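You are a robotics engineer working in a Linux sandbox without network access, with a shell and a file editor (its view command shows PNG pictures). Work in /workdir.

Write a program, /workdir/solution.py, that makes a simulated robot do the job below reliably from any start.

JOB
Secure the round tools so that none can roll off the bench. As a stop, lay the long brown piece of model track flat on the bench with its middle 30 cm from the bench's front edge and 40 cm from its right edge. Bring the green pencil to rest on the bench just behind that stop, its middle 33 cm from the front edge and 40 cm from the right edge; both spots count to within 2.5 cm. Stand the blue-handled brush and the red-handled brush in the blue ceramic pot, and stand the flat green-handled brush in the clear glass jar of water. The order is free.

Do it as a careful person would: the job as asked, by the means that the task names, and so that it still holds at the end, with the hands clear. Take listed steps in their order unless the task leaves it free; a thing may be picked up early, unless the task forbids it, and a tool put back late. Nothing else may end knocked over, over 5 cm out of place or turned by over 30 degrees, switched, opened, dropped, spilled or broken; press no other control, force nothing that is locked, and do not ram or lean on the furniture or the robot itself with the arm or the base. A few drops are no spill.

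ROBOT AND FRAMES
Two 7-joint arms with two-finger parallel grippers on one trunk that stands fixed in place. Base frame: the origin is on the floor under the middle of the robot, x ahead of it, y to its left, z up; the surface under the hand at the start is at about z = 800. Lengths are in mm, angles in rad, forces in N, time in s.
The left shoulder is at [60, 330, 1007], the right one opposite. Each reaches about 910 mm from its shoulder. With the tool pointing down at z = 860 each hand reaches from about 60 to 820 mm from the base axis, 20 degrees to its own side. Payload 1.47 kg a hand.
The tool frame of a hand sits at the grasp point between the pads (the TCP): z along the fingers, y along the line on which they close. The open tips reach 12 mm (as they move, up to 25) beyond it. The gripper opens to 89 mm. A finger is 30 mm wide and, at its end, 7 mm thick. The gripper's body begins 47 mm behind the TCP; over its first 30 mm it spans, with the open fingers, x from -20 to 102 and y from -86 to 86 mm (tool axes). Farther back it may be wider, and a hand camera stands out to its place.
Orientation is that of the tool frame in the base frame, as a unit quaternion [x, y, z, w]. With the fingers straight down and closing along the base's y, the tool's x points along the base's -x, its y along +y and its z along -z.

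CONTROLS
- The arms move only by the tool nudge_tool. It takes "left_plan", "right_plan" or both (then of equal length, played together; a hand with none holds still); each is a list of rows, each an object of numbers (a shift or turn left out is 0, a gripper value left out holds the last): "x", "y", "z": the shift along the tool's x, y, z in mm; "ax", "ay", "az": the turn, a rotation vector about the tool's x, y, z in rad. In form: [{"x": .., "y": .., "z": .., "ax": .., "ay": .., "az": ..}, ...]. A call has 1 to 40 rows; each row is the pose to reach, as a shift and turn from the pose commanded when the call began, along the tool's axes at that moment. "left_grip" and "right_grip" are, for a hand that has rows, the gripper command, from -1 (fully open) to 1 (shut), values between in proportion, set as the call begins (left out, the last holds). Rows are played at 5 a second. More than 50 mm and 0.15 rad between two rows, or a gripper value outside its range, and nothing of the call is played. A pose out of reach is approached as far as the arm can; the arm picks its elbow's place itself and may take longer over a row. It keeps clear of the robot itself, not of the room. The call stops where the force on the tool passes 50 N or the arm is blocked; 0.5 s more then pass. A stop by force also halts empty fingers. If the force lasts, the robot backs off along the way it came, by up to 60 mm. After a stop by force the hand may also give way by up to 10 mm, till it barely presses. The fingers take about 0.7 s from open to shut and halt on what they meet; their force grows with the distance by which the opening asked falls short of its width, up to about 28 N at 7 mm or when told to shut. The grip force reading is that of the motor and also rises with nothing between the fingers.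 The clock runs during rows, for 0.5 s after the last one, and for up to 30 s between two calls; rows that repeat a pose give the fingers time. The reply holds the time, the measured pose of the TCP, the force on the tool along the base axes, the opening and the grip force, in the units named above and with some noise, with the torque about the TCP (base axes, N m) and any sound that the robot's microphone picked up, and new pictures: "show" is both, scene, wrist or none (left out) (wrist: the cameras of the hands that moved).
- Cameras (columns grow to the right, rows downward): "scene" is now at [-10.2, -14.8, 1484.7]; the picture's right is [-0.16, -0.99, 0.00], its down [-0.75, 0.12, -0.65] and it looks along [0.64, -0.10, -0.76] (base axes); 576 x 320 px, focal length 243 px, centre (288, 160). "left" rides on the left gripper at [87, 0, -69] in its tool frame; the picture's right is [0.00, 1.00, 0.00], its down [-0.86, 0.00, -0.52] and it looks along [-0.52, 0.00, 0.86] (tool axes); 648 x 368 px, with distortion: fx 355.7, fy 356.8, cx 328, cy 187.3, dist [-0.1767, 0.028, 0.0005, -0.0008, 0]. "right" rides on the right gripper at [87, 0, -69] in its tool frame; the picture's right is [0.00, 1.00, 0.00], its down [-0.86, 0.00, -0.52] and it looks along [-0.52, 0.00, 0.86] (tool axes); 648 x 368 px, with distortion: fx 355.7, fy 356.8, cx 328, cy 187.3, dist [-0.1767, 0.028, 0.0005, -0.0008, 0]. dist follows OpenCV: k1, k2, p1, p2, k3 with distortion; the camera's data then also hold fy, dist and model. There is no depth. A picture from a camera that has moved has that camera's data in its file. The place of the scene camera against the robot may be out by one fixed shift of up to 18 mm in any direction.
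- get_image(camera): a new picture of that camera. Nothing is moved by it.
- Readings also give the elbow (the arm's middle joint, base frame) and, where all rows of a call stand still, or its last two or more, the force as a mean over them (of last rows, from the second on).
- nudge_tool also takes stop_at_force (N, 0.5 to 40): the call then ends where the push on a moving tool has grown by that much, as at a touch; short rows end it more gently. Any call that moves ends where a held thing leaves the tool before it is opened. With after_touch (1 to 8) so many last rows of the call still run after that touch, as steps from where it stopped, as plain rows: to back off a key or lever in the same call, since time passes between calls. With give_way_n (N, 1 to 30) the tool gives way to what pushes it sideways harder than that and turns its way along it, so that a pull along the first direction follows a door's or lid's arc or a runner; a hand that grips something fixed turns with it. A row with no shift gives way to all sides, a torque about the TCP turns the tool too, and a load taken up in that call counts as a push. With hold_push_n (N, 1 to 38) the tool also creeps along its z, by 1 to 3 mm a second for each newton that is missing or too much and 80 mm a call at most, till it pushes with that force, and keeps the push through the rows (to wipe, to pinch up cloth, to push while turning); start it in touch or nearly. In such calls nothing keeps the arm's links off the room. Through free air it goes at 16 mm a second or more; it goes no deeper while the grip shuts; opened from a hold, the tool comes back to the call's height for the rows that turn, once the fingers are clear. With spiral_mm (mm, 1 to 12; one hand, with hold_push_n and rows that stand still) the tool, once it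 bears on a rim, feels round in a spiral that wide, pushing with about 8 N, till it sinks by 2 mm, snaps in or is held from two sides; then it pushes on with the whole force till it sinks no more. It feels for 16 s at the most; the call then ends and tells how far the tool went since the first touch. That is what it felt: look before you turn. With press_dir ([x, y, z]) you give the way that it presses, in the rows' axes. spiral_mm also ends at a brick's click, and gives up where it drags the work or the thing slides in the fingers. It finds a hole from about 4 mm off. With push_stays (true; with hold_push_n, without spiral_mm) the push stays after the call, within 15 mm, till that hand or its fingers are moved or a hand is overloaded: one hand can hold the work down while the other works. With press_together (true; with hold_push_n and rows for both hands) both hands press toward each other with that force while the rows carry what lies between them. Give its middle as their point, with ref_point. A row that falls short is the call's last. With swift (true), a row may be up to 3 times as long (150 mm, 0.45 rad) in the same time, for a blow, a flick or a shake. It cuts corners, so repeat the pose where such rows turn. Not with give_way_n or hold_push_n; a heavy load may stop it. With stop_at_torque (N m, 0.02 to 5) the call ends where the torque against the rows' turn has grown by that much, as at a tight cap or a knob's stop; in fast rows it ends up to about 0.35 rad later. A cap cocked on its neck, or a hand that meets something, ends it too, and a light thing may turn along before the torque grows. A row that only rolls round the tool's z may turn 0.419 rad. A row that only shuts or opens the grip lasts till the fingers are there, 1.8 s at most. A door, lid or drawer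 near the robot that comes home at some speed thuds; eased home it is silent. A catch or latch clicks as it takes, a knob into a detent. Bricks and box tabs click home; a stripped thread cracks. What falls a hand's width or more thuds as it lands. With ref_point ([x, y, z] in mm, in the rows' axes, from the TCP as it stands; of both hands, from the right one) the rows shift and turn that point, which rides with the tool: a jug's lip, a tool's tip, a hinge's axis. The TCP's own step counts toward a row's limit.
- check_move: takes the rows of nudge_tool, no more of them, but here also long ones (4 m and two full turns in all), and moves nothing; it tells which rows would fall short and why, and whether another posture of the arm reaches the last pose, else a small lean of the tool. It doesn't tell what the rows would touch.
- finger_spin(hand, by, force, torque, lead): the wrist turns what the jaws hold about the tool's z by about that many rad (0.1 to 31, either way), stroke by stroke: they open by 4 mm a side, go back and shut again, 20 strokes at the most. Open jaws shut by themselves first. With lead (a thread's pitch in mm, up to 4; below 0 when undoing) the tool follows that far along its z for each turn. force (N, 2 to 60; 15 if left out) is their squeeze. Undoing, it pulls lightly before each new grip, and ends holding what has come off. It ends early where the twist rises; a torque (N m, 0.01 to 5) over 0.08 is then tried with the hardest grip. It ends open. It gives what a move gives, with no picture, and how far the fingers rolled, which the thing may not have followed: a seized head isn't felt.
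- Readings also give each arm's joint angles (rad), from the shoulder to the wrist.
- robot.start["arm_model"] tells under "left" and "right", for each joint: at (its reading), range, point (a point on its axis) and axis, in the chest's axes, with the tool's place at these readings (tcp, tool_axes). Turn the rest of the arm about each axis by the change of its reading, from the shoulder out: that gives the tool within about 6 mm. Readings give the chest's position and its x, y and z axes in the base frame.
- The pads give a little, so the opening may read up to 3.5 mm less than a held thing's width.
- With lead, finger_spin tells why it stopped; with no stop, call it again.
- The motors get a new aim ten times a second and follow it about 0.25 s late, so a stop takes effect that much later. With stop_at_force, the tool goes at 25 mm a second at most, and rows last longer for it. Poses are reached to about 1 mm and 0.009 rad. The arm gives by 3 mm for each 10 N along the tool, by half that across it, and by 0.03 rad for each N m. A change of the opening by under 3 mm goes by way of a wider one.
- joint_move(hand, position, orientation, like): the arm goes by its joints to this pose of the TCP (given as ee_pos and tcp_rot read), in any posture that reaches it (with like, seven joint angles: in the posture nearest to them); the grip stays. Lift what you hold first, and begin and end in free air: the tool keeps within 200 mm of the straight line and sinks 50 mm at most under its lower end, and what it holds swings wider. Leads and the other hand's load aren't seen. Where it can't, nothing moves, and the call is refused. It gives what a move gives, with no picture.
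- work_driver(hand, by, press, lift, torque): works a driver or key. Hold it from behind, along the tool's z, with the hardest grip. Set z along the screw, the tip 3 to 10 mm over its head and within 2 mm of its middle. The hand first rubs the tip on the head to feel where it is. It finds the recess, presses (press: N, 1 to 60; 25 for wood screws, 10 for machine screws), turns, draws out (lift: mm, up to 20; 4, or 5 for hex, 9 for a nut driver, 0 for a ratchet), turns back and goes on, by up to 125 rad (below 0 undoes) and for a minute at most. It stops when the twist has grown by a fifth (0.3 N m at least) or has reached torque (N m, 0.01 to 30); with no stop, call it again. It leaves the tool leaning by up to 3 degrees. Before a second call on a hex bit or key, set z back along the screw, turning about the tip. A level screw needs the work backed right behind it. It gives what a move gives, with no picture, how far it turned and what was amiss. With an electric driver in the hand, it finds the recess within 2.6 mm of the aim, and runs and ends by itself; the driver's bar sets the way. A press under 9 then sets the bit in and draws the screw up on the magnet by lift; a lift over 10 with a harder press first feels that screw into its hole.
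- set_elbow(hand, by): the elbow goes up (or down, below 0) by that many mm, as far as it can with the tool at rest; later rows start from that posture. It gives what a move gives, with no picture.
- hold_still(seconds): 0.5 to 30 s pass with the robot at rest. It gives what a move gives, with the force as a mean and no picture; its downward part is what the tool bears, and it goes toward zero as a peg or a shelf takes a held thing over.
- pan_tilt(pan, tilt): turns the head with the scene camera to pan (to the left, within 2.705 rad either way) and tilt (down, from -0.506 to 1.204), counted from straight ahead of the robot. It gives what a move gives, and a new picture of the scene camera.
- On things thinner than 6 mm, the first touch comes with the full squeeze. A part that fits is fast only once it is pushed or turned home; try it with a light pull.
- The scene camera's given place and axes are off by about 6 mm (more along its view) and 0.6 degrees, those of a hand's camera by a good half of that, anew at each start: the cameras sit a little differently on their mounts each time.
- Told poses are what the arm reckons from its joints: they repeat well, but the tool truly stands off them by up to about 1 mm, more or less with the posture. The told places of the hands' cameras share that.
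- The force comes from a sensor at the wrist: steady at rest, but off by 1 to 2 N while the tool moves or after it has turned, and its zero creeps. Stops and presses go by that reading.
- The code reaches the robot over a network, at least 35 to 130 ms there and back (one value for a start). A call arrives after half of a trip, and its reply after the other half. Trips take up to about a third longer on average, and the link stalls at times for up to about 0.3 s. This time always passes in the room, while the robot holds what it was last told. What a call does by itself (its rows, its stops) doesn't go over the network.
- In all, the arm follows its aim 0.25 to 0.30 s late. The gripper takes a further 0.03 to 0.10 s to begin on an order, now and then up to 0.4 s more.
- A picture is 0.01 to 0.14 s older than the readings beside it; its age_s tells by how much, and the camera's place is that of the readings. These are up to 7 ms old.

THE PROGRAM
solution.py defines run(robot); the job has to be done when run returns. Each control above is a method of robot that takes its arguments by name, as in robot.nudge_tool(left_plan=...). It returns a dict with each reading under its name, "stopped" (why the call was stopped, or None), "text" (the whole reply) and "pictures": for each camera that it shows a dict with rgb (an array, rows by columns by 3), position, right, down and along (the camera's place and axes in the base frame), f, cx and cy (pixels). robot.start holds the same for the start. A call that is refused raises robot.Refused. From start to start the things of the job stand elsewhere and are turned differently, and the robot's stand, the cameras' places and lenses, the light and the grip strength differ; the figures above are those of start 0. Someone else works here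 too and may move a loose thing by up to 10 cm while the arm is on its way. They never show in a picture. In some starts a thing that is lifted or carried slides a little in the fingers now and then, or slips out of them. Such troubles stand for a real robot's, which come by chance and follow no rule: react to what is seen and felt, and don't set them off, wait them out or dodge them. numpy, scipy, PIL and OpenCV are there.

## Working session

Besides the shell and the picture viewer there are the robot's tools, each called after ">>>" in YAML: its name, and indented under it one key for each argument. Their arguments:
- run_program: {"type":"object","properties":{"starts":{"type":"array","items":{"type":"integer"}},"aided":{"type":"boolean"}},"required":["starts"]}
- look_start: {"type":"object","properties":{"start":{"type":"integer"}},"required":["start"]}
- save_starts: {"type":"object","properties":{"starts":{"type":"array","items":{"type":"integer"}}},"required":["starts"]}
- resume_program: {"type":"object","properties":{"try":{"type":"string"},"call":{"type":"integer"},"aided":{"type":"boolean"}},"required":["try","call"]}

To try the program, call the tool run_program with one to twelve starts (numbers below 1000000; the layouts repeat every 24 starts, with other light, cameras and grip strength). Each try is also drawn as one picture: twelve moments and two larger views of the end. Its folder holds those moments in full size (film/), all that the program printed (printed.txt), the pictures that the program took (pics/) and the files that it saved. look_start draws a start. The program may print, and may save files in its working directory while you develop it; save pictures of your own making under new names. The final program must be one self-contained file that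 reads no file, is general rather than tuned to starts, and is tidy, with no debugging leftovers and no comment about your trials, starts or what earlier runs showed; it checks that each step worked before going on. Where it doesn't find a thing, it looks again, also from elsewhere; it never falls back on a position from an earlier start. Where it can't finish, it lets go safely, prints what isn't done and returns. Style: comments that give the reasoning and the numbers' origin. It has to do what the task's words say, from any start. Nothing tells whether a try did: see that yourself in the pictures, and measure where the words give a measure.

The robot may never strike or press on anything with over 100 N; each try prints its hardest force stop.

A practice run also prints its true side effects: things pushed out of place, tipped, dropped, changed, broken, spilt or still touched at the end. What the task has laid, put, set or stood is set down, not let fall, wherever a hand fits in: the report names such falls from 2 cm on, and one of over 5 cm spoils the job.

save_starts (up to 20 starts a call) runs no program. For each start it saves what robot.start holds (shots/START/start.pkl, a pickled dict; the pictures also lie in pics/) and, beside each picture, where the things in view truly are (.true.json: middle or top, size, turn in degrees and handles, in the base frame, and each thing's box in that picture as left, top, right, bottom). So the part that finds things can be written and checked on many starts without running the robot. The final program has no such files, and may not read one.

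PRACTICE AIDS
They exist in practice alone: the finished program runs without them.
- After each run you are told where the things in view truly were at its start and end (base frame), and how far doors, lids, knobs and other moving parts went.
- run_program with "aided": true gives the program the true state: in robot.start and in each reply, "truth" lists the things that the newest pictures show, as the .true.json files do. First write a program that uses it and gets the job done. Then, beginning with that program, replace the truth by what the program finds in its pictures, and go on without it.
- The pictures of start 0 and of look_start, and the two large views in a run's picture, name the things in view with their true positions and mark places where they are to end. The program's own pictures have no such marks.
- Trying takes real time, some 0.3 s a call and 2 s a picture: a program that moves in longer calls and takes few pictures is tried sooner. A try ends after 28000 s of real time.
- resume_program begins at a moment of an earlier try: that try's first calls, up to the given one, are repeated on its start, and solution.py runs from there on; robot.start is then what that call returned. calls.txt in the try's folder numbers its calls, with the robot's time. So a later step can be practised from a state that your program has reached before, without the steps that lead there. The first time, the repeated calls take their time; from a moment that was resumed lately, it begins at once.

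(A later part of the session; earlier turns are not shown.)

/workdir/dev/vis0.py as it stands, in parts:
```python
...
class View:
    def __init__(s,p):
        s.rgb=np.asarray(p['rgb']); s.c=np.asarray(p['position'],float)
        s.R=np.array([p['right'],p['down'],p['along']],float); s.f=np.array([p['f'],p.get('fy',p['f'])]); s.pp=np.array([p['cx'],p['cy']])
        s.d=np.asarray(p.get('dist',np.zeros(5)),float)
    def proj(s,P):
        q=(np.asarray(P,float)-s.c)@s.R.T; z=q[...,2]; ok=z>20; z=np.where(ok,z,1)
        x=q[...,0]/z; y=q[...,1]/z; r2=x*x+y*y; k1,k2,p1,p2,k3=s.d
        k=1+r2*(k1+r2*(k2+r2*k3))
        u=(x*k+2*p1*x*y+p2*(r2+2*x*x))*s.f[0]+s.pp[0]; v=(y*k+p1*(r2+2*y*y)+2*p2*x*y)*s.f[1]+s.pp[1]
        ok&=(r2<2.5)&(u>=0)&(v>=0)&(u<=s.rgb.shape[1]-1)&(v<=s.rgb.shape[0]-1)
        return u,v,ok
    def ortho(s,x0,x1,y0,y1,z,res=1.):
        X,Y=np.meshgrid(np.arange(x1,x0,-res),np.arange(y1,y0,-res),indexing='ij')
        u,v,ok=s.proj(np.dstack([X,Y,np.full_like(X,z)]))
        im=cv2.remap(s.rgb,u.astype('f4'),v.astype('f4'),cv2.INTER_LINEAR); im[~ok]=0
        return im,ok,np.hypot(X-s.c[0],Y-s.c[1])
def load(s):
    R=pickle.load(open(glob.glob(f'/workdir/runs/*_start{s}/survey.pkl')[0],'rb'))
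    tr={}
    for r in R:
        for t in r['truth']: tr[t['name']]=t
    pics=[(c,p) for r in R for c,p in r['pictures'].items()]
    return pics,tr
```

```bash
cd /workdir/dev; cat > t4.py <<'E'
from vis0 import *
rows=[]
for s in (25,27,29,31,33):
    pics,tr=load(s)
    V=[View(p) for c,p in pics if c!='scene']
    c=np.array(tr['rinse jar']['centre'])
    V=sorted([v for v in V if v.proj(c)[2]],key=lambda v:np.linalg.norm(v.c-c))[:3]
    t=[]
    for v in V:
        im,ok,_=v.ortho(c[0]-65,c[0]+65,c[1]-65,c[1]+65,848,.5)
        g=np.clip(im*(150/np.median(im[ok])*.85),0,255).astype('u1')
        for r in(35,): 
            for a in np.linspace(0,6.28,24): cv2.circle(g,(int(130+2*r*np.cos(a)),int(130+2*r*np.sin(a))),0,(255,255,0))
        l=np.log(cv2.GaussianBlur(im,(0,0),2).astype(float)+8); a=l[...,0]-l[...,1]; 
        t+=[g,np.dstack([np.clip((a+.05)*600,0,255)]*3).astype('u1')]
    rows.append(np.hstack(t))
cv2.imwrite('m.png',np.vstack(rows)[...,::-1])
E
python3 t4.py
```

```text
(no output)
```

View /workdir/dev/m.png

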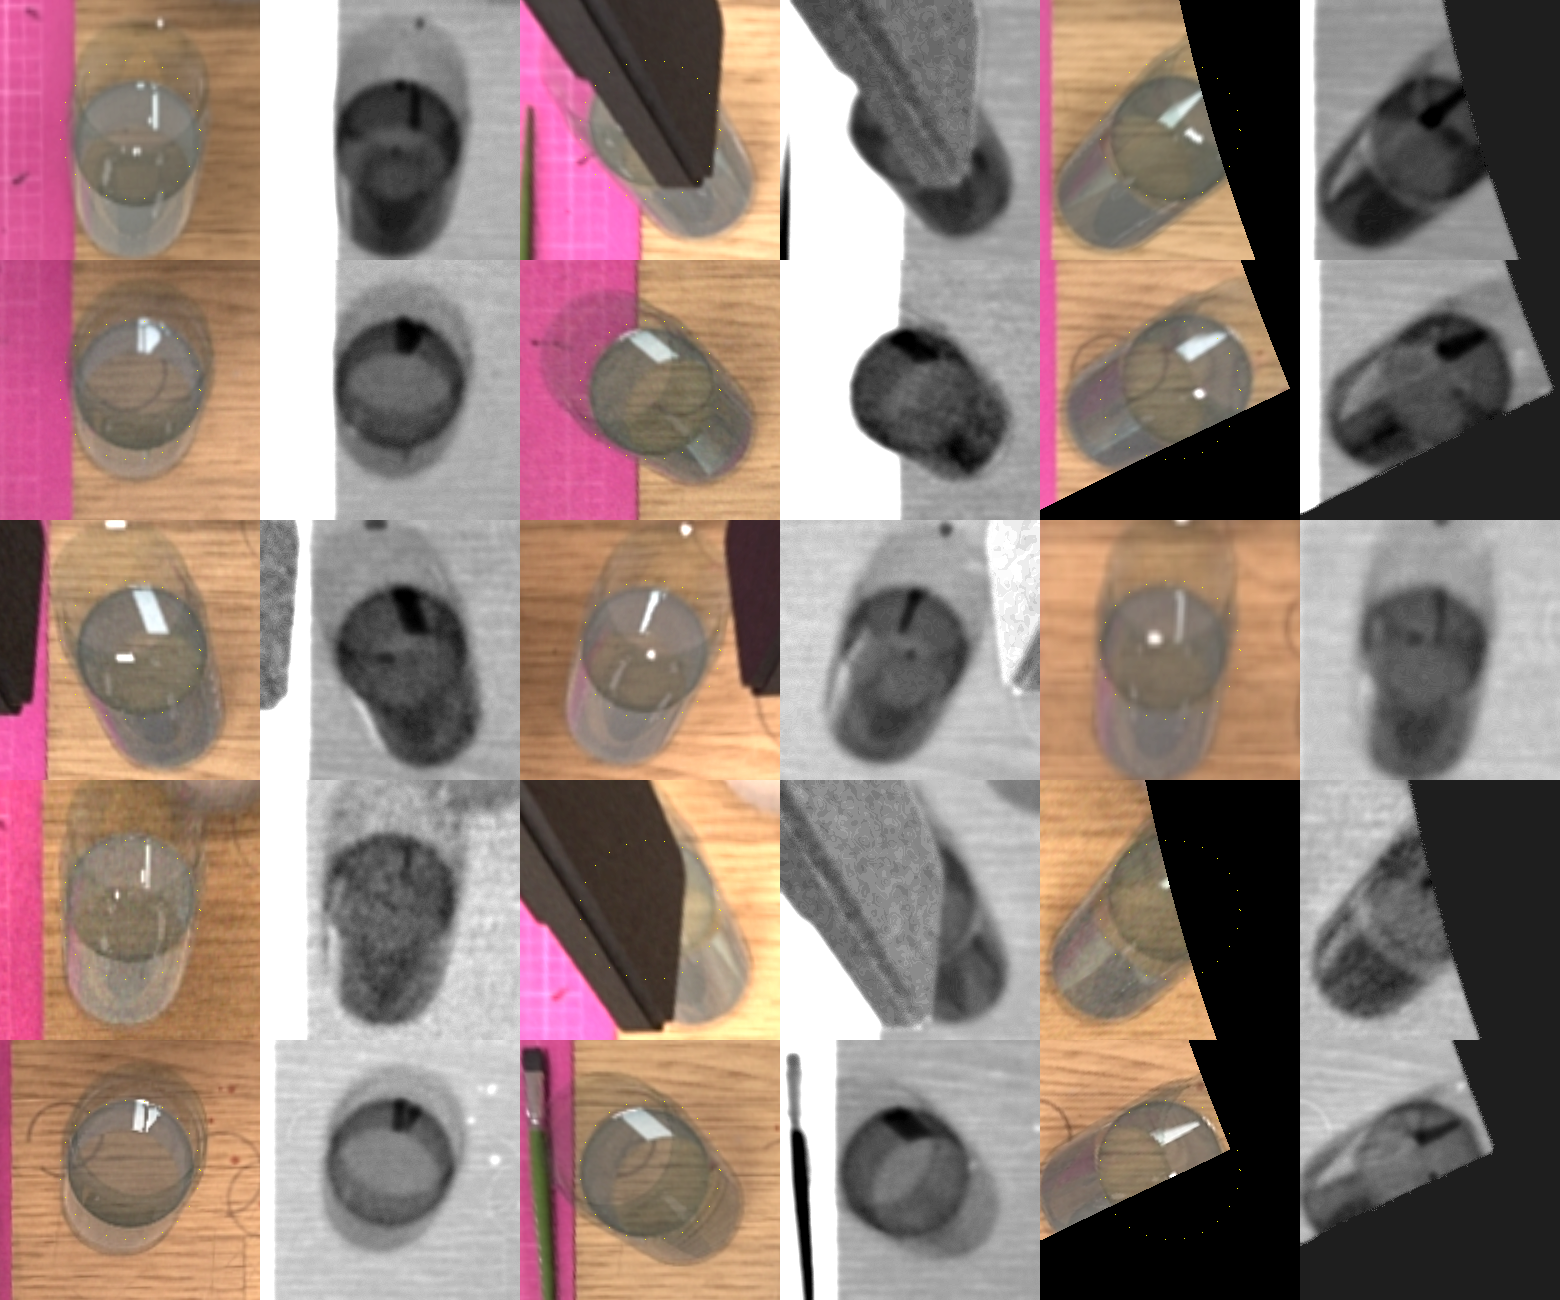

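```bash
mkdir -p /workdir/src; cd /workdir/src; cat > a_head.py <<'E'
"""Secure the round tools on the hobby bench.

The hand cameras survey the bench: its front and right edges, the five long things, the pot, the
jar and the height of whatever else stands there.  The track and the pencil are then laid on their
spots and the brushes are stood in their vessels.  Each thing is looked at again just before it is
taken and just after it is let go, and a last survey decides whether anything has to be redone.

Lengths are in mm, angles in rad, forces in N, all in the base frame unless "tool" is said.
"""
from dataclasses import dataclass

import cv2
import numpy as np
from scipy import ndimage
from scipy.spatial import cKDTree
from scipy.spatial.transform import Rotation

UP = np.array([0.0, 0.0, 1.0])
BENCH_Z = 800.0                 # given height of the bench top; grasps feel for the exact one
SIDE = {"left": 1, "right": -1}

# Colours are (log red/green, log blue/green) less the same for the bench's wood, which takes out
# exposure, shadow and colour cast.  The values are medians measured on pictures of the materials.
WOOD, MAT, STEEL = (0.0, 0.0), (0.62, 0.76), (-0.15, 0.26)
GREEN, OLIVE, BLUE, RED = (-0.58, -0.17), (-0.37, -0.24), (-0.46, 0.68), (0.56, 0.17)
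ERASER, GLAZE, WATER = (0.21, 0.23), (-0.47, 0.39), (-0.17, 0.13)


@dataclass(frozen=True)
class Kind:
    """A long thing.  Places on it are counted from its foot, the end that goes down in a vessel."""
    name: str
    length: float
    radius: float               # half its greatest width
    height: float               # of its axis over the bench
    paint: tuple                # colour by which it is spotted; None for the track, which is just dark
    parts: tuple                # (from, to, colour) as measured in close-up pictures
    hold_at: float              # where it is gripped
    vessel: str = None          # where it is to stand, or else ...
    spot: tuple = None          # ... where it is to lie: from the front edge, from the right edge


# Brushes stand on their handles in the dry pot, so that the bristles keep their shape; the one for
# the water goes in head first.  They are held near their balance point, on the thick part of the
# handle, and high enough for the fingers to stay about 20 mm over the vessel's rim.
TRACK = Kind("track", 174, 8, 2, None, ((0, 174, None),), 87, spot=(300, 400))
PENCIL = Kind("pencil", 172, 4, 4, GREEN, ((0, 10, ERASER), (10, 24, STEEL), (24, 157, GREEN)), 86,
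              spot=(330, 400))
FLAT_BRUSH = Kind("green-handled brush", 190, 5, 6, OLIVE, ((0, 46, STEEL), (46, 190, OLIVE)), 112, "jar")
BLUE_BRUSH = Kind("blue-handled brush", 180, 4, 4, BLUE, ((0, 132, BLUE), (132, 164, STEEL)), 98, "pot")
RED_BRUSH = Kind("red-handled brush", 170, 4.5, 4, RED, ((0, 121, RED), (121, 156, STEEL)), 96, "pot")
KINDS = (TRACK, PENCIL, FLAT_BRUSH, BLUE_BRUSH, RED_BRUSH)


@dataclass(frozen=True)
class Vessel:
    """A pot or jar; heights are over the bench."""
    name: str
    radius: float               # outside
    bore: float                 # radius inside
    rim: float
    floor: float
    colour: tuple
    seen_radius: float          # the coloured cylinder that pictures show of it: ...
    seen_from: float            # ... the pot's mouth (its glazed outside mirrors the bench) ...
    seen_to: float              # ... or the water in the jar (the glass is all but invisible)


VESSELS = {"pot": Vessel("pot", 29, 24, 65, 4, GLAZE, 28.5, 65, 65),
           "jar": Vessel("jar", 35, 29, 84, 6, WATER, 32.5, 0, 50)}


@dataclass
class Rod:
    """Where a long thing is."""
    kind: Kind
    foot: np.ndarray
    along: np.ndarray           # unit vector from the foot to the other end
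    score: float = 0.0          # how well it fits the pictures, about 1 at best

    def at(self, distance):
        return self.foot + np.multiply.outer(distance, self.along)

    @property
    def middle(self):
        return self.at(self.kind.length / 2)

    @property
    def yaw(self):
        return np.arctan2(self.along[1], self.along[0])

    def points(self):
        return self.at(np.linspace(0, self.kind.length, 24))

    def moved(self, by):
        return Rod(self.kind, apply(by, self.foot), by[:3, :3] @ self.along, self.score)


def unit(v):
    return v / np.maximum(np.linalg.norm(v, axis=-1, keepdims=True), 1e-9)


def heading(yaw, pitch=0.0):
    yaw, pitch = np.broadcast_arrays(yaw, pitch)
    return np.stack([np.cos(yaw) * np.cos(pitch), np.sin(yaw) * np.cos(pitch), np.sin(pitch)], -1)


def wrap(angle):
    return (angle + np.pi) % (2 * np.pi) - np.pi


def make_pose(position, axes):
    pose = np.eye(4)
    pose[:3, :3], pose[:3, 3] = axes, position
    return pose


def shifted(pose, by):
    return make_pose(pose[:3, 3] + by, pose[:3, :3])


def apply(pose, points):
    return points @ pose[:3, :3].T + pose[:3, 3]


def grid(*axes):
    """All combinations of the given values, as one flat array for each."""
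    return [a.ravel() for a in np.meshgrid(*axes, indexing="ij")]


def finger_reach(opening):
    """How far the tips stand beyond the TCP: 12 mm when open, 25 at most, 24 when shut (by touch)."""
    return 25.0 - (opening - 20.0) ** 2 / 370.0


E
cat > b_see.py <<'E'
# ---------------------------------------------------------------------------------------------
# Seeing

def likeness(colour, to, spread):
    """1 where a colour is the given one, falling to 0 around `spread` away from it."""
    return np.exp(-((colour[..., 0] - to[0]) ** 2 + (colour[..., 1] - to[1]) ** 2) / spread ** 2)


class View:
    """One picture with its camera, to be read at points of the base frame."""

    def __init__(self, picture, tool=None, opening=None, correction=(0, 0, 0)):
        self.axes = np.array([picture["right"], picture["down"], picture["along"]], float)
        self.eye = np.asarray(picture["position"], float) + np.asarray(correction) @ self.axes
        self.focal = np.array([picture["f"], picture.get("fy", picture["f"])])
        self.centre = np.array([picture["cx"], picture["cy"]])
        self.dist = np.asarray(picture.get("dist", np.zeros(5)), float)
        # The added 8 grey levels keep grain in the dark from looking like colour.
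        log = np.log(cv2.GaussianBlur(np.asarray(picture["rgb"], np.float32), (0, 0), 0.7) + 8)
        colour = np.dstack([log[..., 0] - log[..., 1], log[..., 2] - log[..., 1], log.mean(-1)])
        wood = np.array([0.24, -0.29, 4.8], np.float32)         # its usual look
        wooden = likeness(colour, wood, 0.2) > 0.4
        if wooden.mean() > 0.05:
            wood = np.median(colour[wooden], axis=0)
        self.colour = colour - wood                             # two colour channels and log brightness
        self.open = np.ones(colour.shape[:2], np.uint8)         # 0 where the own fingers are in the way
        if tool is not None:
            self._mask_fingers(tool, opening)

    def _mask_fingers(self, tool, opening):
        tip = finger_reach(opening)
        for side in (-1, 1):
            for thickness, start, end in ((10, 3, -25), (17, -19, -45), (30, -38, -55)):
                corners = grid((-15, 17), side * (opening / 2 + np.array([-1, thickness])),
                               (tip + start, tip + end))
                pixels, _ = self.project(apply(tool, np.stack(corners, -1)))
                cv2.fillConvexPoly(self.open, cv2.convexHull(pixels.astype(np.int32)), 0)

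    def project(self, points):
        """Pixels of points, and whether they lie in the picture."""
        local = (points - self.eye) @ self.axes.T
        depth = np.maximum(local[..., 2], 10.0)
        x, y = local[..., 0] / depth, local[..., 1] / depth
        r2 = np.minimum(x * x + y * y, 3.0)
        k1, k2, p1, p2, k3 = self.dist
        gain = 1 + r2 * (k1 + r2 * (k2 + r2 * k3))
        pixels = np.stack([x * gain + 2 * p1 * x * y + p2 * (r2 + 2 * x * x),
                           y * gain + 2 * p2 * x * y + p1 * (r2 + 2 * y * y)], -1) * self.focal + self.centre
        inside = ((pixels >= 0) & (pixels <= np.array(self.open.shape[::-1]) - 1)).all(-1)
        return pixels, inside & (local[..., 2] > 10) & (r2 < 3.0)

    def read(self, points, layer=None):
        """Colours (or values of a layer of the picture's size) at points, and whether these are in sight."""
        pixels, inside = self.project(points)
        layer = self.colour if layer is None else layer
        count = inside.size
        table = np.zeros((-(-count // 1024) * 1024, 2), np.float32)     # remap wants a picture's shape
        table[:count] = pixels.reshape(-1, 2)
        table = table.reshape(-1, 1024, 2)
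        values = cv2.remap(layer, table, None, cv2.INTER_LINEAR).reshape(-1, *layer.shape[2:])[:count]
        in_sight = cv2.remap(self.open, table, None, cv2.INTER_NEAREST).ravel()[:count] > 0
        return values.reshape(inside.shape + layer.shape[2:]), inside & in_sight.reshape(inside.shape)

    def at_height(self, point, z):
        """The point at height z that covers the given one in this picture."""
        return self.eye + (point - self.eye) * ((z - self.eye[2]) / (point[2] - self.eye[2]))


def camera_correction(views, tools):
    """Shift of a hand camera on its mount (along its own axes), from where it sees the shut fingertips."""
    brightest = np.max([view.colour[..., 2] for view in views], axis=0)     # only the fingers stay dark
    tip = apply(tools[0], np.array([15.0, 0.0, finger_reach(0)]))
    column, row = views[0].project(tip)[0]
    left, top = int(column) - 70, int(row) - 45
    patch = brightest[top:top + 75, left:left + 141]
    dark = patch < (np.percentile(patch, 5) + np.median(patch)) / 2
    labels, _ = ndimage.label(dark)
    widest = np.bincount(labels[-1][labels[-1] > 0], minlength=1).argmax()
    fingers = (labels == widest) & dark
    rows = np.flatnonzero(fingers.sum(1) > 20)
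    if len(rows) < 8:
        return np.zeros(3)
    seen = np.array([left + np.nonzero(fingers[rows[2]:rows[2] + 12])[1].mean(), top + rows[0] - 0.5])
    shift = (np.array([column, row]) - seen) / views[0].focal * ((tip - views[0].eye) @ views[0].axes[2])
    return np.append(shift, 0) if np.abs(shift).max() < 11 else np.zeros(3)     # thrice the stated error


class Bench:
    """The bench's front right corner and its directions."""

    def __init__(self, corner, yaw):
        self.corner, self.yaw = corner, yaw
        self.back, self.left = heading(yaw), heading(yaw + np.pi / 2)

    def point(self, from_front, from_right):
        return self.corner + np.multiply.outer(from_front, self.back) + np.multiply.outer(from_right, self.left)

    def inset(self, points):
        """How far points lie inside the nearer of the two edges."""
        return np.minimum((points - self.corner) @ self.back, (points - self.corner) @ self.left)


def find_edge(view, outward, turns):
    """The longest straight border, facing about `outward`, with bright wood inside and something else
    outside: (its length, its outward yaw, a point on it)."""
    below = np.append(view.eye[:2], BENCH_Z)
    offsets, run = np.arange(-100.0, 330.0, 2.0), np.arange(-400.0, 401.0, 8.0)
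    best = (0.0, outward, below)
    for yaw in outward + turns:
        normal, tangent = heading(yaw), heading(yaw + np.pi / 2)
        colour, ok = view.read(below + offsets[:, None, None] * normal + run[:, None] * tangent)
        # The floor is wood too, but darker.  A thing lying on the bench has bench again beyond it.
        wood = likeness(colour, WOOD, 0.16) * np.clip((colour[..., 2] + 0.7) / 0.3, 0, 1) * ok
        rows = np.arange(10, len(offsets) - 12)
        step = [np.maximum((colour[rows - 2, :, 2] - colour[rows + gap, :, 2]) / 0.3,
                           (wood[rows - 2] - wood[rows + gap]) / 0.7) for gap in (2, 12)]
        evidence = np.clip(np.minimum(*step), 0, 1) * wood[rows - 2] * wood[rows - 10] * ok[rows + 2]
        support = ndimage.uniform_filter1d(evidence.sum(1), 3) * 8
        k = support.argmax()
        if support[k] > best[0]:
            where = evidence[k] @ run / max(evidence[k].sum(), 1e-6)
            best = (support[k], yaw, below + offsets[rows[k]] * normal + where * tangent)
    return best


def agreed_edge(edges):
    """The weighted mean of the largest group of sightings that agree within 15 mm."""
    edges = [edge for edge in edges if edge[0] > 90]
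    groups = [[e for e in edges if abs((e[2] - point) @ heading(yaw)) < 15] for _, yaw, point in edges]
    if not groups:
        return None
    lengths, yaws, points = map(np.array, zip(*max(groups, key=lambda group: sum(e[0] for e in group))))
    return np.average(yaws, weights=lengths ** 2), np.average(points, axis=0, weights=lengths)


def find_bench(views):
    """The front edge is long and gives the bench's turn; the right edge is square to it."""
    front = agreed_edge([find_edge(view, np.pi, np.radians(np.arange(-20, 20.1, 1))) for view in views])
    if front is None:
        return None
    yaw = front[0] - np.pi
    right = agreed_edge([find_edge(view, yaw - np.pi / 2, np.radians([-1, 0, 1])) for view in views])
    if right is None:
        return None
    back = heading(yaw)
    return Bench(right[1] + ((front[1] - right[1]) @ back) * back, yaw)


def rod_scores(view, kind, feet, alongs, start=0.0):
    """How well the picture shows the thing, from `start` on, at each of many places: the mean evidence
    (1 is a perfect fit; hidden stretches count as a little) and the share of it that is in sight."""
    places = np.concatenate([np.arange(a + 1.5, b, 3.0) for a, b, _ in kind.parts])
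    colours = [colour for a, b, colour in kind.parts for _ in np.arange(a + 1.5, b, 3.0)]
    keep = places >= start
    centres = feet[:, None] + places[keep, None] * alongs[:, None]
    across = unit(np.cross(alongs[:, None], centres - view.eye))
    middle, ok = view.read(centres)
    if kind.paint is None:
        middle = (middle + sum(view.read(centres + side * 5 * across)[0] for side in (-1, 1))) / 3
    else:
        expected = np.array(colours, np.float32)[keep]
        painted = (expected == np.float32(kind.paint)).all(1)
    evidence, judged = np.ones(ok.shape), np.zeros(ok.shape, bool)
    for side in (-1, 1):
        beside, seen = view.read(centres + side * (kind.radius + 4) * across)
        change = middle - beside
        if kind.paint is None:      # dark sleepers with wood showing between them
            fit = np.clip(-change[..., 2] / 0.4, 0, 1) * likeness(middle, (-0.03, 0.09), 0.3)
        else:
            # Blur mixes a thin thing with its background, so its colour lies on the line from the
            # background's to its own: evidence is how far along that line, if it keeps near it.
            line = expected - beside[..., :2]
            size = np.maximum(np.linalg.norm(line, axis=-1), 0.15)
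            share = (change[..., :2] * line).sum(-1) / size ** 2
            astray = np.linalg.norm(change[..., :2] - np.clip(share, 0, 1.25)[..., None] * line, axis=-1)
            fit = np.clip(share / 0.8, 0, 1) * np.exp(-(astray / (0.06 + 0.22 * size)) ** 2)
            glint = np.clip(change[..., 2] / 0.3, 0, 1) * likeness(middle, (-0.24, 0.27), 0.15)
            fit = np.maximum(fit, 0.6 * glint * painted)
        evidence = np.where(seen, np.minimum(evidence, fit), evidence)
        judged |= seen
    ok &= judged
    return np.where(ok, evidence, 0.2).mean(1), ok.mean(1)


def fit_lying(view, kind, middle, yaws, slides, pitch=0.0):
    """The best fit near a guess for a thing whose lower end rests on the bench, from coarse to fine."""
    middle = view.at_height(middle, BENCH_Z + kind.height + abs(np.sin(pitch)) * kind.length / 2)
    best = None
    for yaw in yaws:
        centre = middle
        for slide, aside, turn in ((slides, np.arange(-3, 3.1, 1.5), np.arange(-0.06, 0.061, 0.03)),
                                   (np.arange(-6, 6.1, 2), np.arange(-2, 2.1, 1), np.arange(-0.03, 0.031, 0.015)),
                                   (np.arange(-2, 2.1, 1), np.arange(-1, 1.1, 0.5), np.arange(-0.01, 0.011, 0.005))):
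            slide, aside, turn = grid(slide, aside, turn)
            centres = centre + slide[:, None] * heading(yaw + turn) + aside[:, None] * heading(yaw + np.pi / 2)
            alongs = heading(yaw + turn, pitch)
            scores, _ = rod_scores(view, kind, centres - alongs * kind.length / 2, alongs)
            k = scores.argmax()
            centre, yaw = centres[k], yaw + turn[k]
        if best is None or scores[k] > best.score:
            best = Rod(kind, centre - alongs[k] * kind.length / 2, alongs[k], scores[k])
    return best


def streaks(view, kind, bench):
    """Middles and yaws of the longest narrow patches of the thing's colour, in a map of the bench."""
    cell = 1.5
    below = np.append(view.eye[:2], BENCH_Z + kind.height)
    x, y = np.meshgrid(*[np.arange(-480, 480, cell)] * 2, indexing="ij")
    ground = below + np.stack([x, y, 0 * x], -1)
    colour, ok = view.read(ground)
    ok &= bench.inset(ground) > -25
    if kind.paint is None:
        light = cv2.GaussianBlur(np.where(ok, colour[..., 2], -1), (0, 0), 1.3)
        dark = cv2.morphologyEx(light, cv2.MORPH_BLACKHAT, np.ones((19, 19))) > 0.25
        mask = ndimage.binary_opening(dark & ok & (likeness(colour, WOOD, 0.3) > 0.4), np.ones((5, 5)))
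    else:
        mask = ok & (likeness(colour, kind.paint, 0.26) > 0.4)
    labels, _ = ndimage.label(mask, np.ones((3, 3)))
    found = []
    for label, box in enumerate(ndimage.find_objects(labels), 1):
        points = ground[box][labels[box] == label]
        if len(points) > 25:
            spread, directions = np.linalg.eigh(np.cov(points[:, :2].T))
            width, length = np.sqrt(12 * np.maximum(spread, 0))
            if length > 22 and width < min(3 * kind.radius + 4, length / 2.5):
                found.append((length, points.mean(0), np.arctan2(directions[1, 1], directions[0, 1])))
    return [streak[1:] for streak in sorted(found, key=lambda streak: -streak[0])[:3]]


def sightings(view, kind, bench):
    """Places where this picture shows the thing lying, the best first."""
    rods = []
    for middle, yaw in streaks(view, kind, bench):
        yaws, slides = (yaw, yaw + np.pi), np.arange(-84, 85, 6.0)
        rod = fit_lying(view, kind, middle, yaws, slides)
        if rod.score < 0.45:
            continue
        if kind in (PENCIL, FLAT_BRUSH):        # both are green: the better fit says which this is
            twin = FLAT_BRUSH if kind is PENCIL else PENCIL
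            if fit_lying(view, twin, middle, yaws, slides).score > rod.score:
                continue
        rods.append(rod)
    return sorted(rods, key=lambda rod: -rod.score)


def find_lying(views, kind, bench):
    """The thing where most pictures agree on it, with the slope that brings their yaws together."""
    seen = [(rod, view) for view in views for rod in sightings(view, kind, bench)]
    if not seen:
        return None
    groups = [[(rod, view) for rod, view in seen if np.linalg.norm(rod.middle - other.middle) < 35]
              for other, _ in seen]
    group = max(groups, key=lambda members: sum(rod.score ** 3 for rod, _ in members))
    best, view = max(group, key=lambda m: m[0].score - np.linalg.norm(m[0].middle - m[1].eye) / 1500)
    group = [(rod, other) for rod, other in group if rod.along @ best.along > 0.9]

    def raised(rod, view, pitch):
        rise = np.sin(pitch) * kind.length
        return [view.at_height(end, rod.foot[2] + max(0, lift))
                for end, lift in ((rod.foot, -rise), (rod.at(kind.length), rise))]

    def discord(pitch):         # with a slight preference for level, which settles it for one picture
        spans = np.array([np.subtract(*raised(rod, view, pitch)) for rod, view in group])
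        return np.var(unit(spans) @ heading(best.yaw + np.pi / 2)) + (0.04 * pitch) ** 2

    pitch = min(np.arange(-25, 26) * 0.02, key=discord)
    if abs(pitch) < 0.05:
        return best
    foot, top = raised(best, view, pitch)
    return fit_lying(view, kind, (foot + top) / 2, [np.arctan2(*(top - foot)[1::-1])], np.arange(-18, 19, 3.0), pitch)


def vessel_scores(view, vessel, centres):
    """For each place on the bench: the vessel's colour inside its outline less that just outside,
    and the share of the outline that is in sight."""
    if vessel.name == "jar":    # water dulls the red of whatever is behind it
        layer = np.clip(-view.colour[..., 0] / 0.11, 0, 1) * np.minimum(1, 2 * likeness(view.colour, WATER, 0.17))
    else:
        layer = np.minimum(1, 1.5 * likeness(view.colour, vessel.colour, 0.22))
    rays = heading(np.arange(24) * np.pi / 12)
    facing = (view.eye - centres) @ rays.T > vessel.seen_radius     # there the outline is the lower circle
    axis = centres[:, None] + np.where(facing, vessel.seen_from, vessel.seen_to)[..., None] * UP
    inner, ok = view.read(axis + (vessel.seen_radius - 2.5) * rays, layer)
    deep, ok_deep = view.read(axis + vessel.seen_radius * 0.6 * rays, layer)
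    outer, ok_outer = view.read(axis + (vessel.seen_radius + 3) * rays, layer)
    ok &= ok_deep & ok_outer
    return ((0.7 * inner + 0.3 * deep - outer) * ok).mean(1), ok.mean(1)


def find_vessel(views, vessel, centres, step):
    """The best of the given places (`step` apart) over all pictures, refined in each that shows it."""
    total = sum(np.maximum(vessel_scores(view, vessel, centres)[0], 0) ** 2 for view in views)
    guess = centres[total.argmax()]
    x, y = grid(*[np.arange(-step - 8, step + 8.1)] * 2)
    near = guess + np.stack([x, y, 0 * x], -1)
    fits = []
    for view in views:
        scores, _ = vessel_scores(view, vessel, near)
        if scores.max() > 0.4:
            fits.append((scores.max() ** 2 / np.linalg.norm(view.eye - guess) ** 2, near[scores.argmax()]))
    if not fits:
        return None
    weights, places = zip(*fits)
    return np.average(places, axis=0, weights=weights)


class Relief:
    """An upper bound on the height of whatever stands on the bench.  Space through which a camera
    has seen bare wood or mat is empty; the rest of each column is taken to be full."""
    CELL, TOP = 8.0, 330.0

    def __init__(self, bench):
        x, y = np.meshgrid(np.arange(100, 1050, self.CELL), np.arange(-620, 850, self.CELL), indexing="ij")
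        self.ground = np.stack([x, y, np.full_like(x, BENCH_Z)], -1)
        self.levels = np.concatenate([np.arange(3, 120, 6.0), np.arange(130, self.TOP + 1, 25.0)])
        self.height = np.where(bench.inset(self.ground) > 8, self.TOP, 0.0)

    def carve(self, view):
        bare = np.maximum(likeness(view.colour, WOOD, 0.13), likeness(view.colour, MAT, 0.25)) > 0.4
        bare = cv2.morphologyEx((bare & (view.colour[..., 2] > -1.3)).astype(np.uint8), cv2.MORPH_CLOSE, np.ones((3, 3)))
        bare = cv2.erode(bare, np.ones((7, 7))).astype(np.float32)      # allows for the camera's error
        todo = self.height > 0
        values, ok = view.read(self.ground[todo][:, None] + self.levels[:, None] * UP, bare)
        empty = ok & (values > 0.5)
        lowest = np.where(empty.any(1), self.levels[empty.argmax(1)] - self.levels[0], self.TOP)
        self.height[todo] = np.minimum(self.height[todo], lowest)

    def points(self):
        """Points all over the top and the sides of what is left."""
        lower = ndimage.minimum_filter(self.height, 3)
        drop = np.arange(0, self.TOP, self.CELL)
        i, j, k = np.nonzero((self.height[..., None] - drop >= np.maximum(lower, 3)[..., None]))
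        return self.ground[i, j] + (self.height[i, j] - drop[k])[:, None] * UP


E
cd ../dev; cat > t5.py <<'E'
import sys,time
exec(open('../src/a_head.py').read()+open('../src/b_see.py').read())
import pickle,glob
np.set_printoptions(precision=1,suppress=True,linewidth=200)
NAME={TRACK:'long model track',PENCIL:'pencil',FLAT_BRUSH:'flat paintbrush',BLUE_BRUSH:'round paintbrush',RED_BRUSH:'stubby paintbrush','pot':'stick pot','jar':'rinse jar'}
def load(s):
    R=pickle.load(open(glob.glob(f'/workdir/runs/*_start{s}/survey.pkl')[0],'rb'))
    tr={t['name']:t for r in R for t in r['truth']}
    V=[];S=[]
    for r in R:
        for c,p in r['pictures'].items():
            if c=='scene': S.append(View(p))
            else: V.append(View(p,make_pose(r[c+'_ee_pos'],Rotation.from_quat(r[c+'_tcp_rot']).as_matrix()),r[c+'_grip_width']))
    return V[2:],S,tr
if __name__=='__main__':
  tiles=[]
  for s in range(24,36):
    V,S,tr=load(s); t0=time.time()
    b=find_bench(V); bc=np.array(tr['hobby bench']['centre'])-[478,997.5,-400]
    o=f'{s} bench {(b.corner-bc)[:2]} {np.degrees(b.yaw):.1f} ({time.time()-t0:.1f}s)'; t0=time.time()
    for k in KINDS:
        r=find_lying(V,k,b); t=tr[NAME[k]]
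        if r is None: o+=' | NONE'; continue
        o+=f" | {(r.middle-t['centre'])[:2].round()} y{np.degrees(wrap(r.yaw-np.radians(t['yaw']))):.0f} p{np.degrees(np.arcsin(r.along[2])):.0f} s{r.score:.2f}"
    o+=f' ({time.time()-t0:.1f}s)'; t0=time.time()
    f,r=grid(np.arange(10,750,6.),np.arange(10,1150,6.))
    for n,v in VESSELS.items():
        c=find_vessel(V,v,b.point(f,r),6); o+=f" | {n} "+('NONE' if c is None else f"{(c-tr[NAME[n]]['centre'])[:2].round()}")
    o+=f' ({time.time()-t0:.1f}s)'; t0=time.time()
    R=Relief(b)
    for v in V+S[-1:]: R.carve(v)
    print(o,len(R.points()),f'({time.time()-t0:.1f}s)')
    tiles.append(cv2.resize(cv2.applyColorMap(np.clip(R.height[::-1,::-1]*255/150,0,255).astype('u1'),cv2.COLORMAP_TURBO),None,fx=2.5,fy=2.5,interpolation=0))
  cv2.imwrite('m.png',np.vstack([np.hstack(tiles[i:i+3]) for i in range(0,12,3)]))
E
python3 t5.py
```

```text
24 bench [0.7 3.1] -0.1 (0.7s) | [-7. -1.] y-180 p0 s0.95 | [-2. -4.] y-1 p0 s0.96 | [ 4. -2.] y-179 p0 s0.95 | [-2. -4.] y-0 p0 s0.96 | [-15.  -9.] y14 p-13 s0.73 (4.2s) | pot [ 3. -2.] | jar [ 1. -4.] (2.2s) 41575 (0.2s)
25 bench [ 1.1 -0.7] 0.0 (0.7s) | [ 1. -3.] y-180 p0 s0.97 | [-11.  -2.] y4 p-9 s0.97 | [-5. -4.] y179 p0 s0.92 | [-3. -4.] y-0 p0 s0.92 | [ -0. -15.] y10 p-8 s0.66 (4.6s) | pot [-3. -4.] | jar [-5. -4.] (2.3s) 39387 (0.2s)
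26 bench [ 2.2 -0.8] 0.0 (0.6s) | [6. 1.] y179 p-8 s0.92 | [ 2. -4.] y-0 p0 s0.97 | [9. 0.] y-179 p0 s0.98 | [ 7. -4.] y-1 p0 s0.89 | [ -4. -13.] y13 p-9 s0.63 (3.7s) | pot [2. 1.] | jar [ 4. -3.] (2.1s) 32441 (0.2s)
27 bench [1.7 2.3] 0.0 (0.7s) | [-1.  1.] y-180 p0 s0.89 | [ 1. -1.] y-0 p0 s0.97 | [ 2. -3.] y-179 p0 s0.96 | [ 0. -1.] y-0 p0 s0.91 | [-6. -7.] y12 p-9 s0.70 (4.3s) | pot [ 3. -2.] | jar [ 3. -5.] (2.1s) 36935 (0.2s)
28 bench [-2.7 -1.4] -0.1 (0.6s) | [-6.  1.] y180 p-3 s1.00 | [1. 5.] y-1 p7 s0.91 | [-2.  6.] y-178 p0 s0.91 | [-2. -2.] y0 p0 s0.92 | [ -5. -10.] y11 p-8 s0.74 (3.4s) | pot [-3.  5.] | jar [-1.  5.] (2.2s) 41330 (0.2s)
29 bench [-2.  -2.2] 0.0 (0.6s) | [-8. -2.] y-180 p0 s0.99 | [2. 3.] y1 p0 s0.97 | [4. 0.] y-179 p0 s0.94 | [-7. -4.] y-0 p0 s0.91 | [ -9. -12.] y11 p-10 s0.70 (4.0s) | pot [ 2. -0.] | jar [ 1. -1.] (2.0s) 36146 (0.2s)
30 bench [-2.1  0.5] -0.1 (0.6s) | [-5.  3.] y180 p0 s0.99 | [ 3. -4.] y-0 p0 s0.97 | [ 6. -2.] y180 p0 s0.97 | [-5. -7.] y-1 p0 s0.91 | [-5. -5.] y10 p-8 s0.66 (3.5s) | pot [ 4. -3.] | jar [ 4. -5.] (2.1s) 36104 (0.2s)
31 bench [3.3 1. ] -0.1 (0.7s) | [-191.  483.] y-177 p0 s0.97 | [6. 0.] y-1 p0 s0.97 | [-0.  1.] y-179 p0 s0.95 | [ 4. -0.] y-1 p0 s0.87 | [ -5. -18.] y14 p-14 s0.63 (4.4s) | pot [ 4. -2.] | jar [ 7. -1.] (2.1s) 39475 (0.2s)
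32 bench [ 0. -5.] -0.1 (0.6s) | [ 4. -7.] y180 p3 s0.98 | [-4.  1.] y-1 p7 s0.93 | [ 2. -0.] y180 p0 s0.92 | [ 4. -5.] y1 p0 s0.89 | [ 11. -12.] y5 p0 s0.76 (4.2s) | pot [ 0. -0.] | jar [ 0. -0.] (2.0s) 33979 (0.2s)
33 bench [0.7 4.5] 0.0 (0.6s) | [-1.  4.] y180 p0 s0.93 | [ 4. -0.] y1 p0 s0.97 | [ 6. -0.] y180 p0 s0.97 | [-2.  3.] y0 p0 s0.93 | [-8. -3.] y13 p-11 s0.73 (4.1s) | pot [ 2. -0.] | jar [3. 2.] (2.2s) 33966 (0.2s)
34 bench [-2.4  0.2] -0.1 (0.7s) | [ -1. -12.] y-175 p8 s0.92 | [-7. -4.] y0 p0 s0.97 | [-6.  3.] y180 p0 s0.97 | [3. 2.] y-0 p0 s0.96 | [10. -4.] y5 p0 s0.73 (4.6s) | pot [-4. -2.] | jar [-2. -5.] (2.1s) 34609 (0.2s)
35 bench [-1.7 -3.9] 0.0 (0.6s) | [ 0. -8.] y180 p0 s0.99 | [-4. -1.] y1 p-3 s0.97 | [-0. -2.] y-179 p0 s0.93 | [-5. -5.] y-2 p7 s0.87 | [ -8. -10.] y12 p-10 s0.65 (4.3s) | pot [-2. -2.] | jar [-1. -3.] (2.2s) 43224 (0.2s)
```

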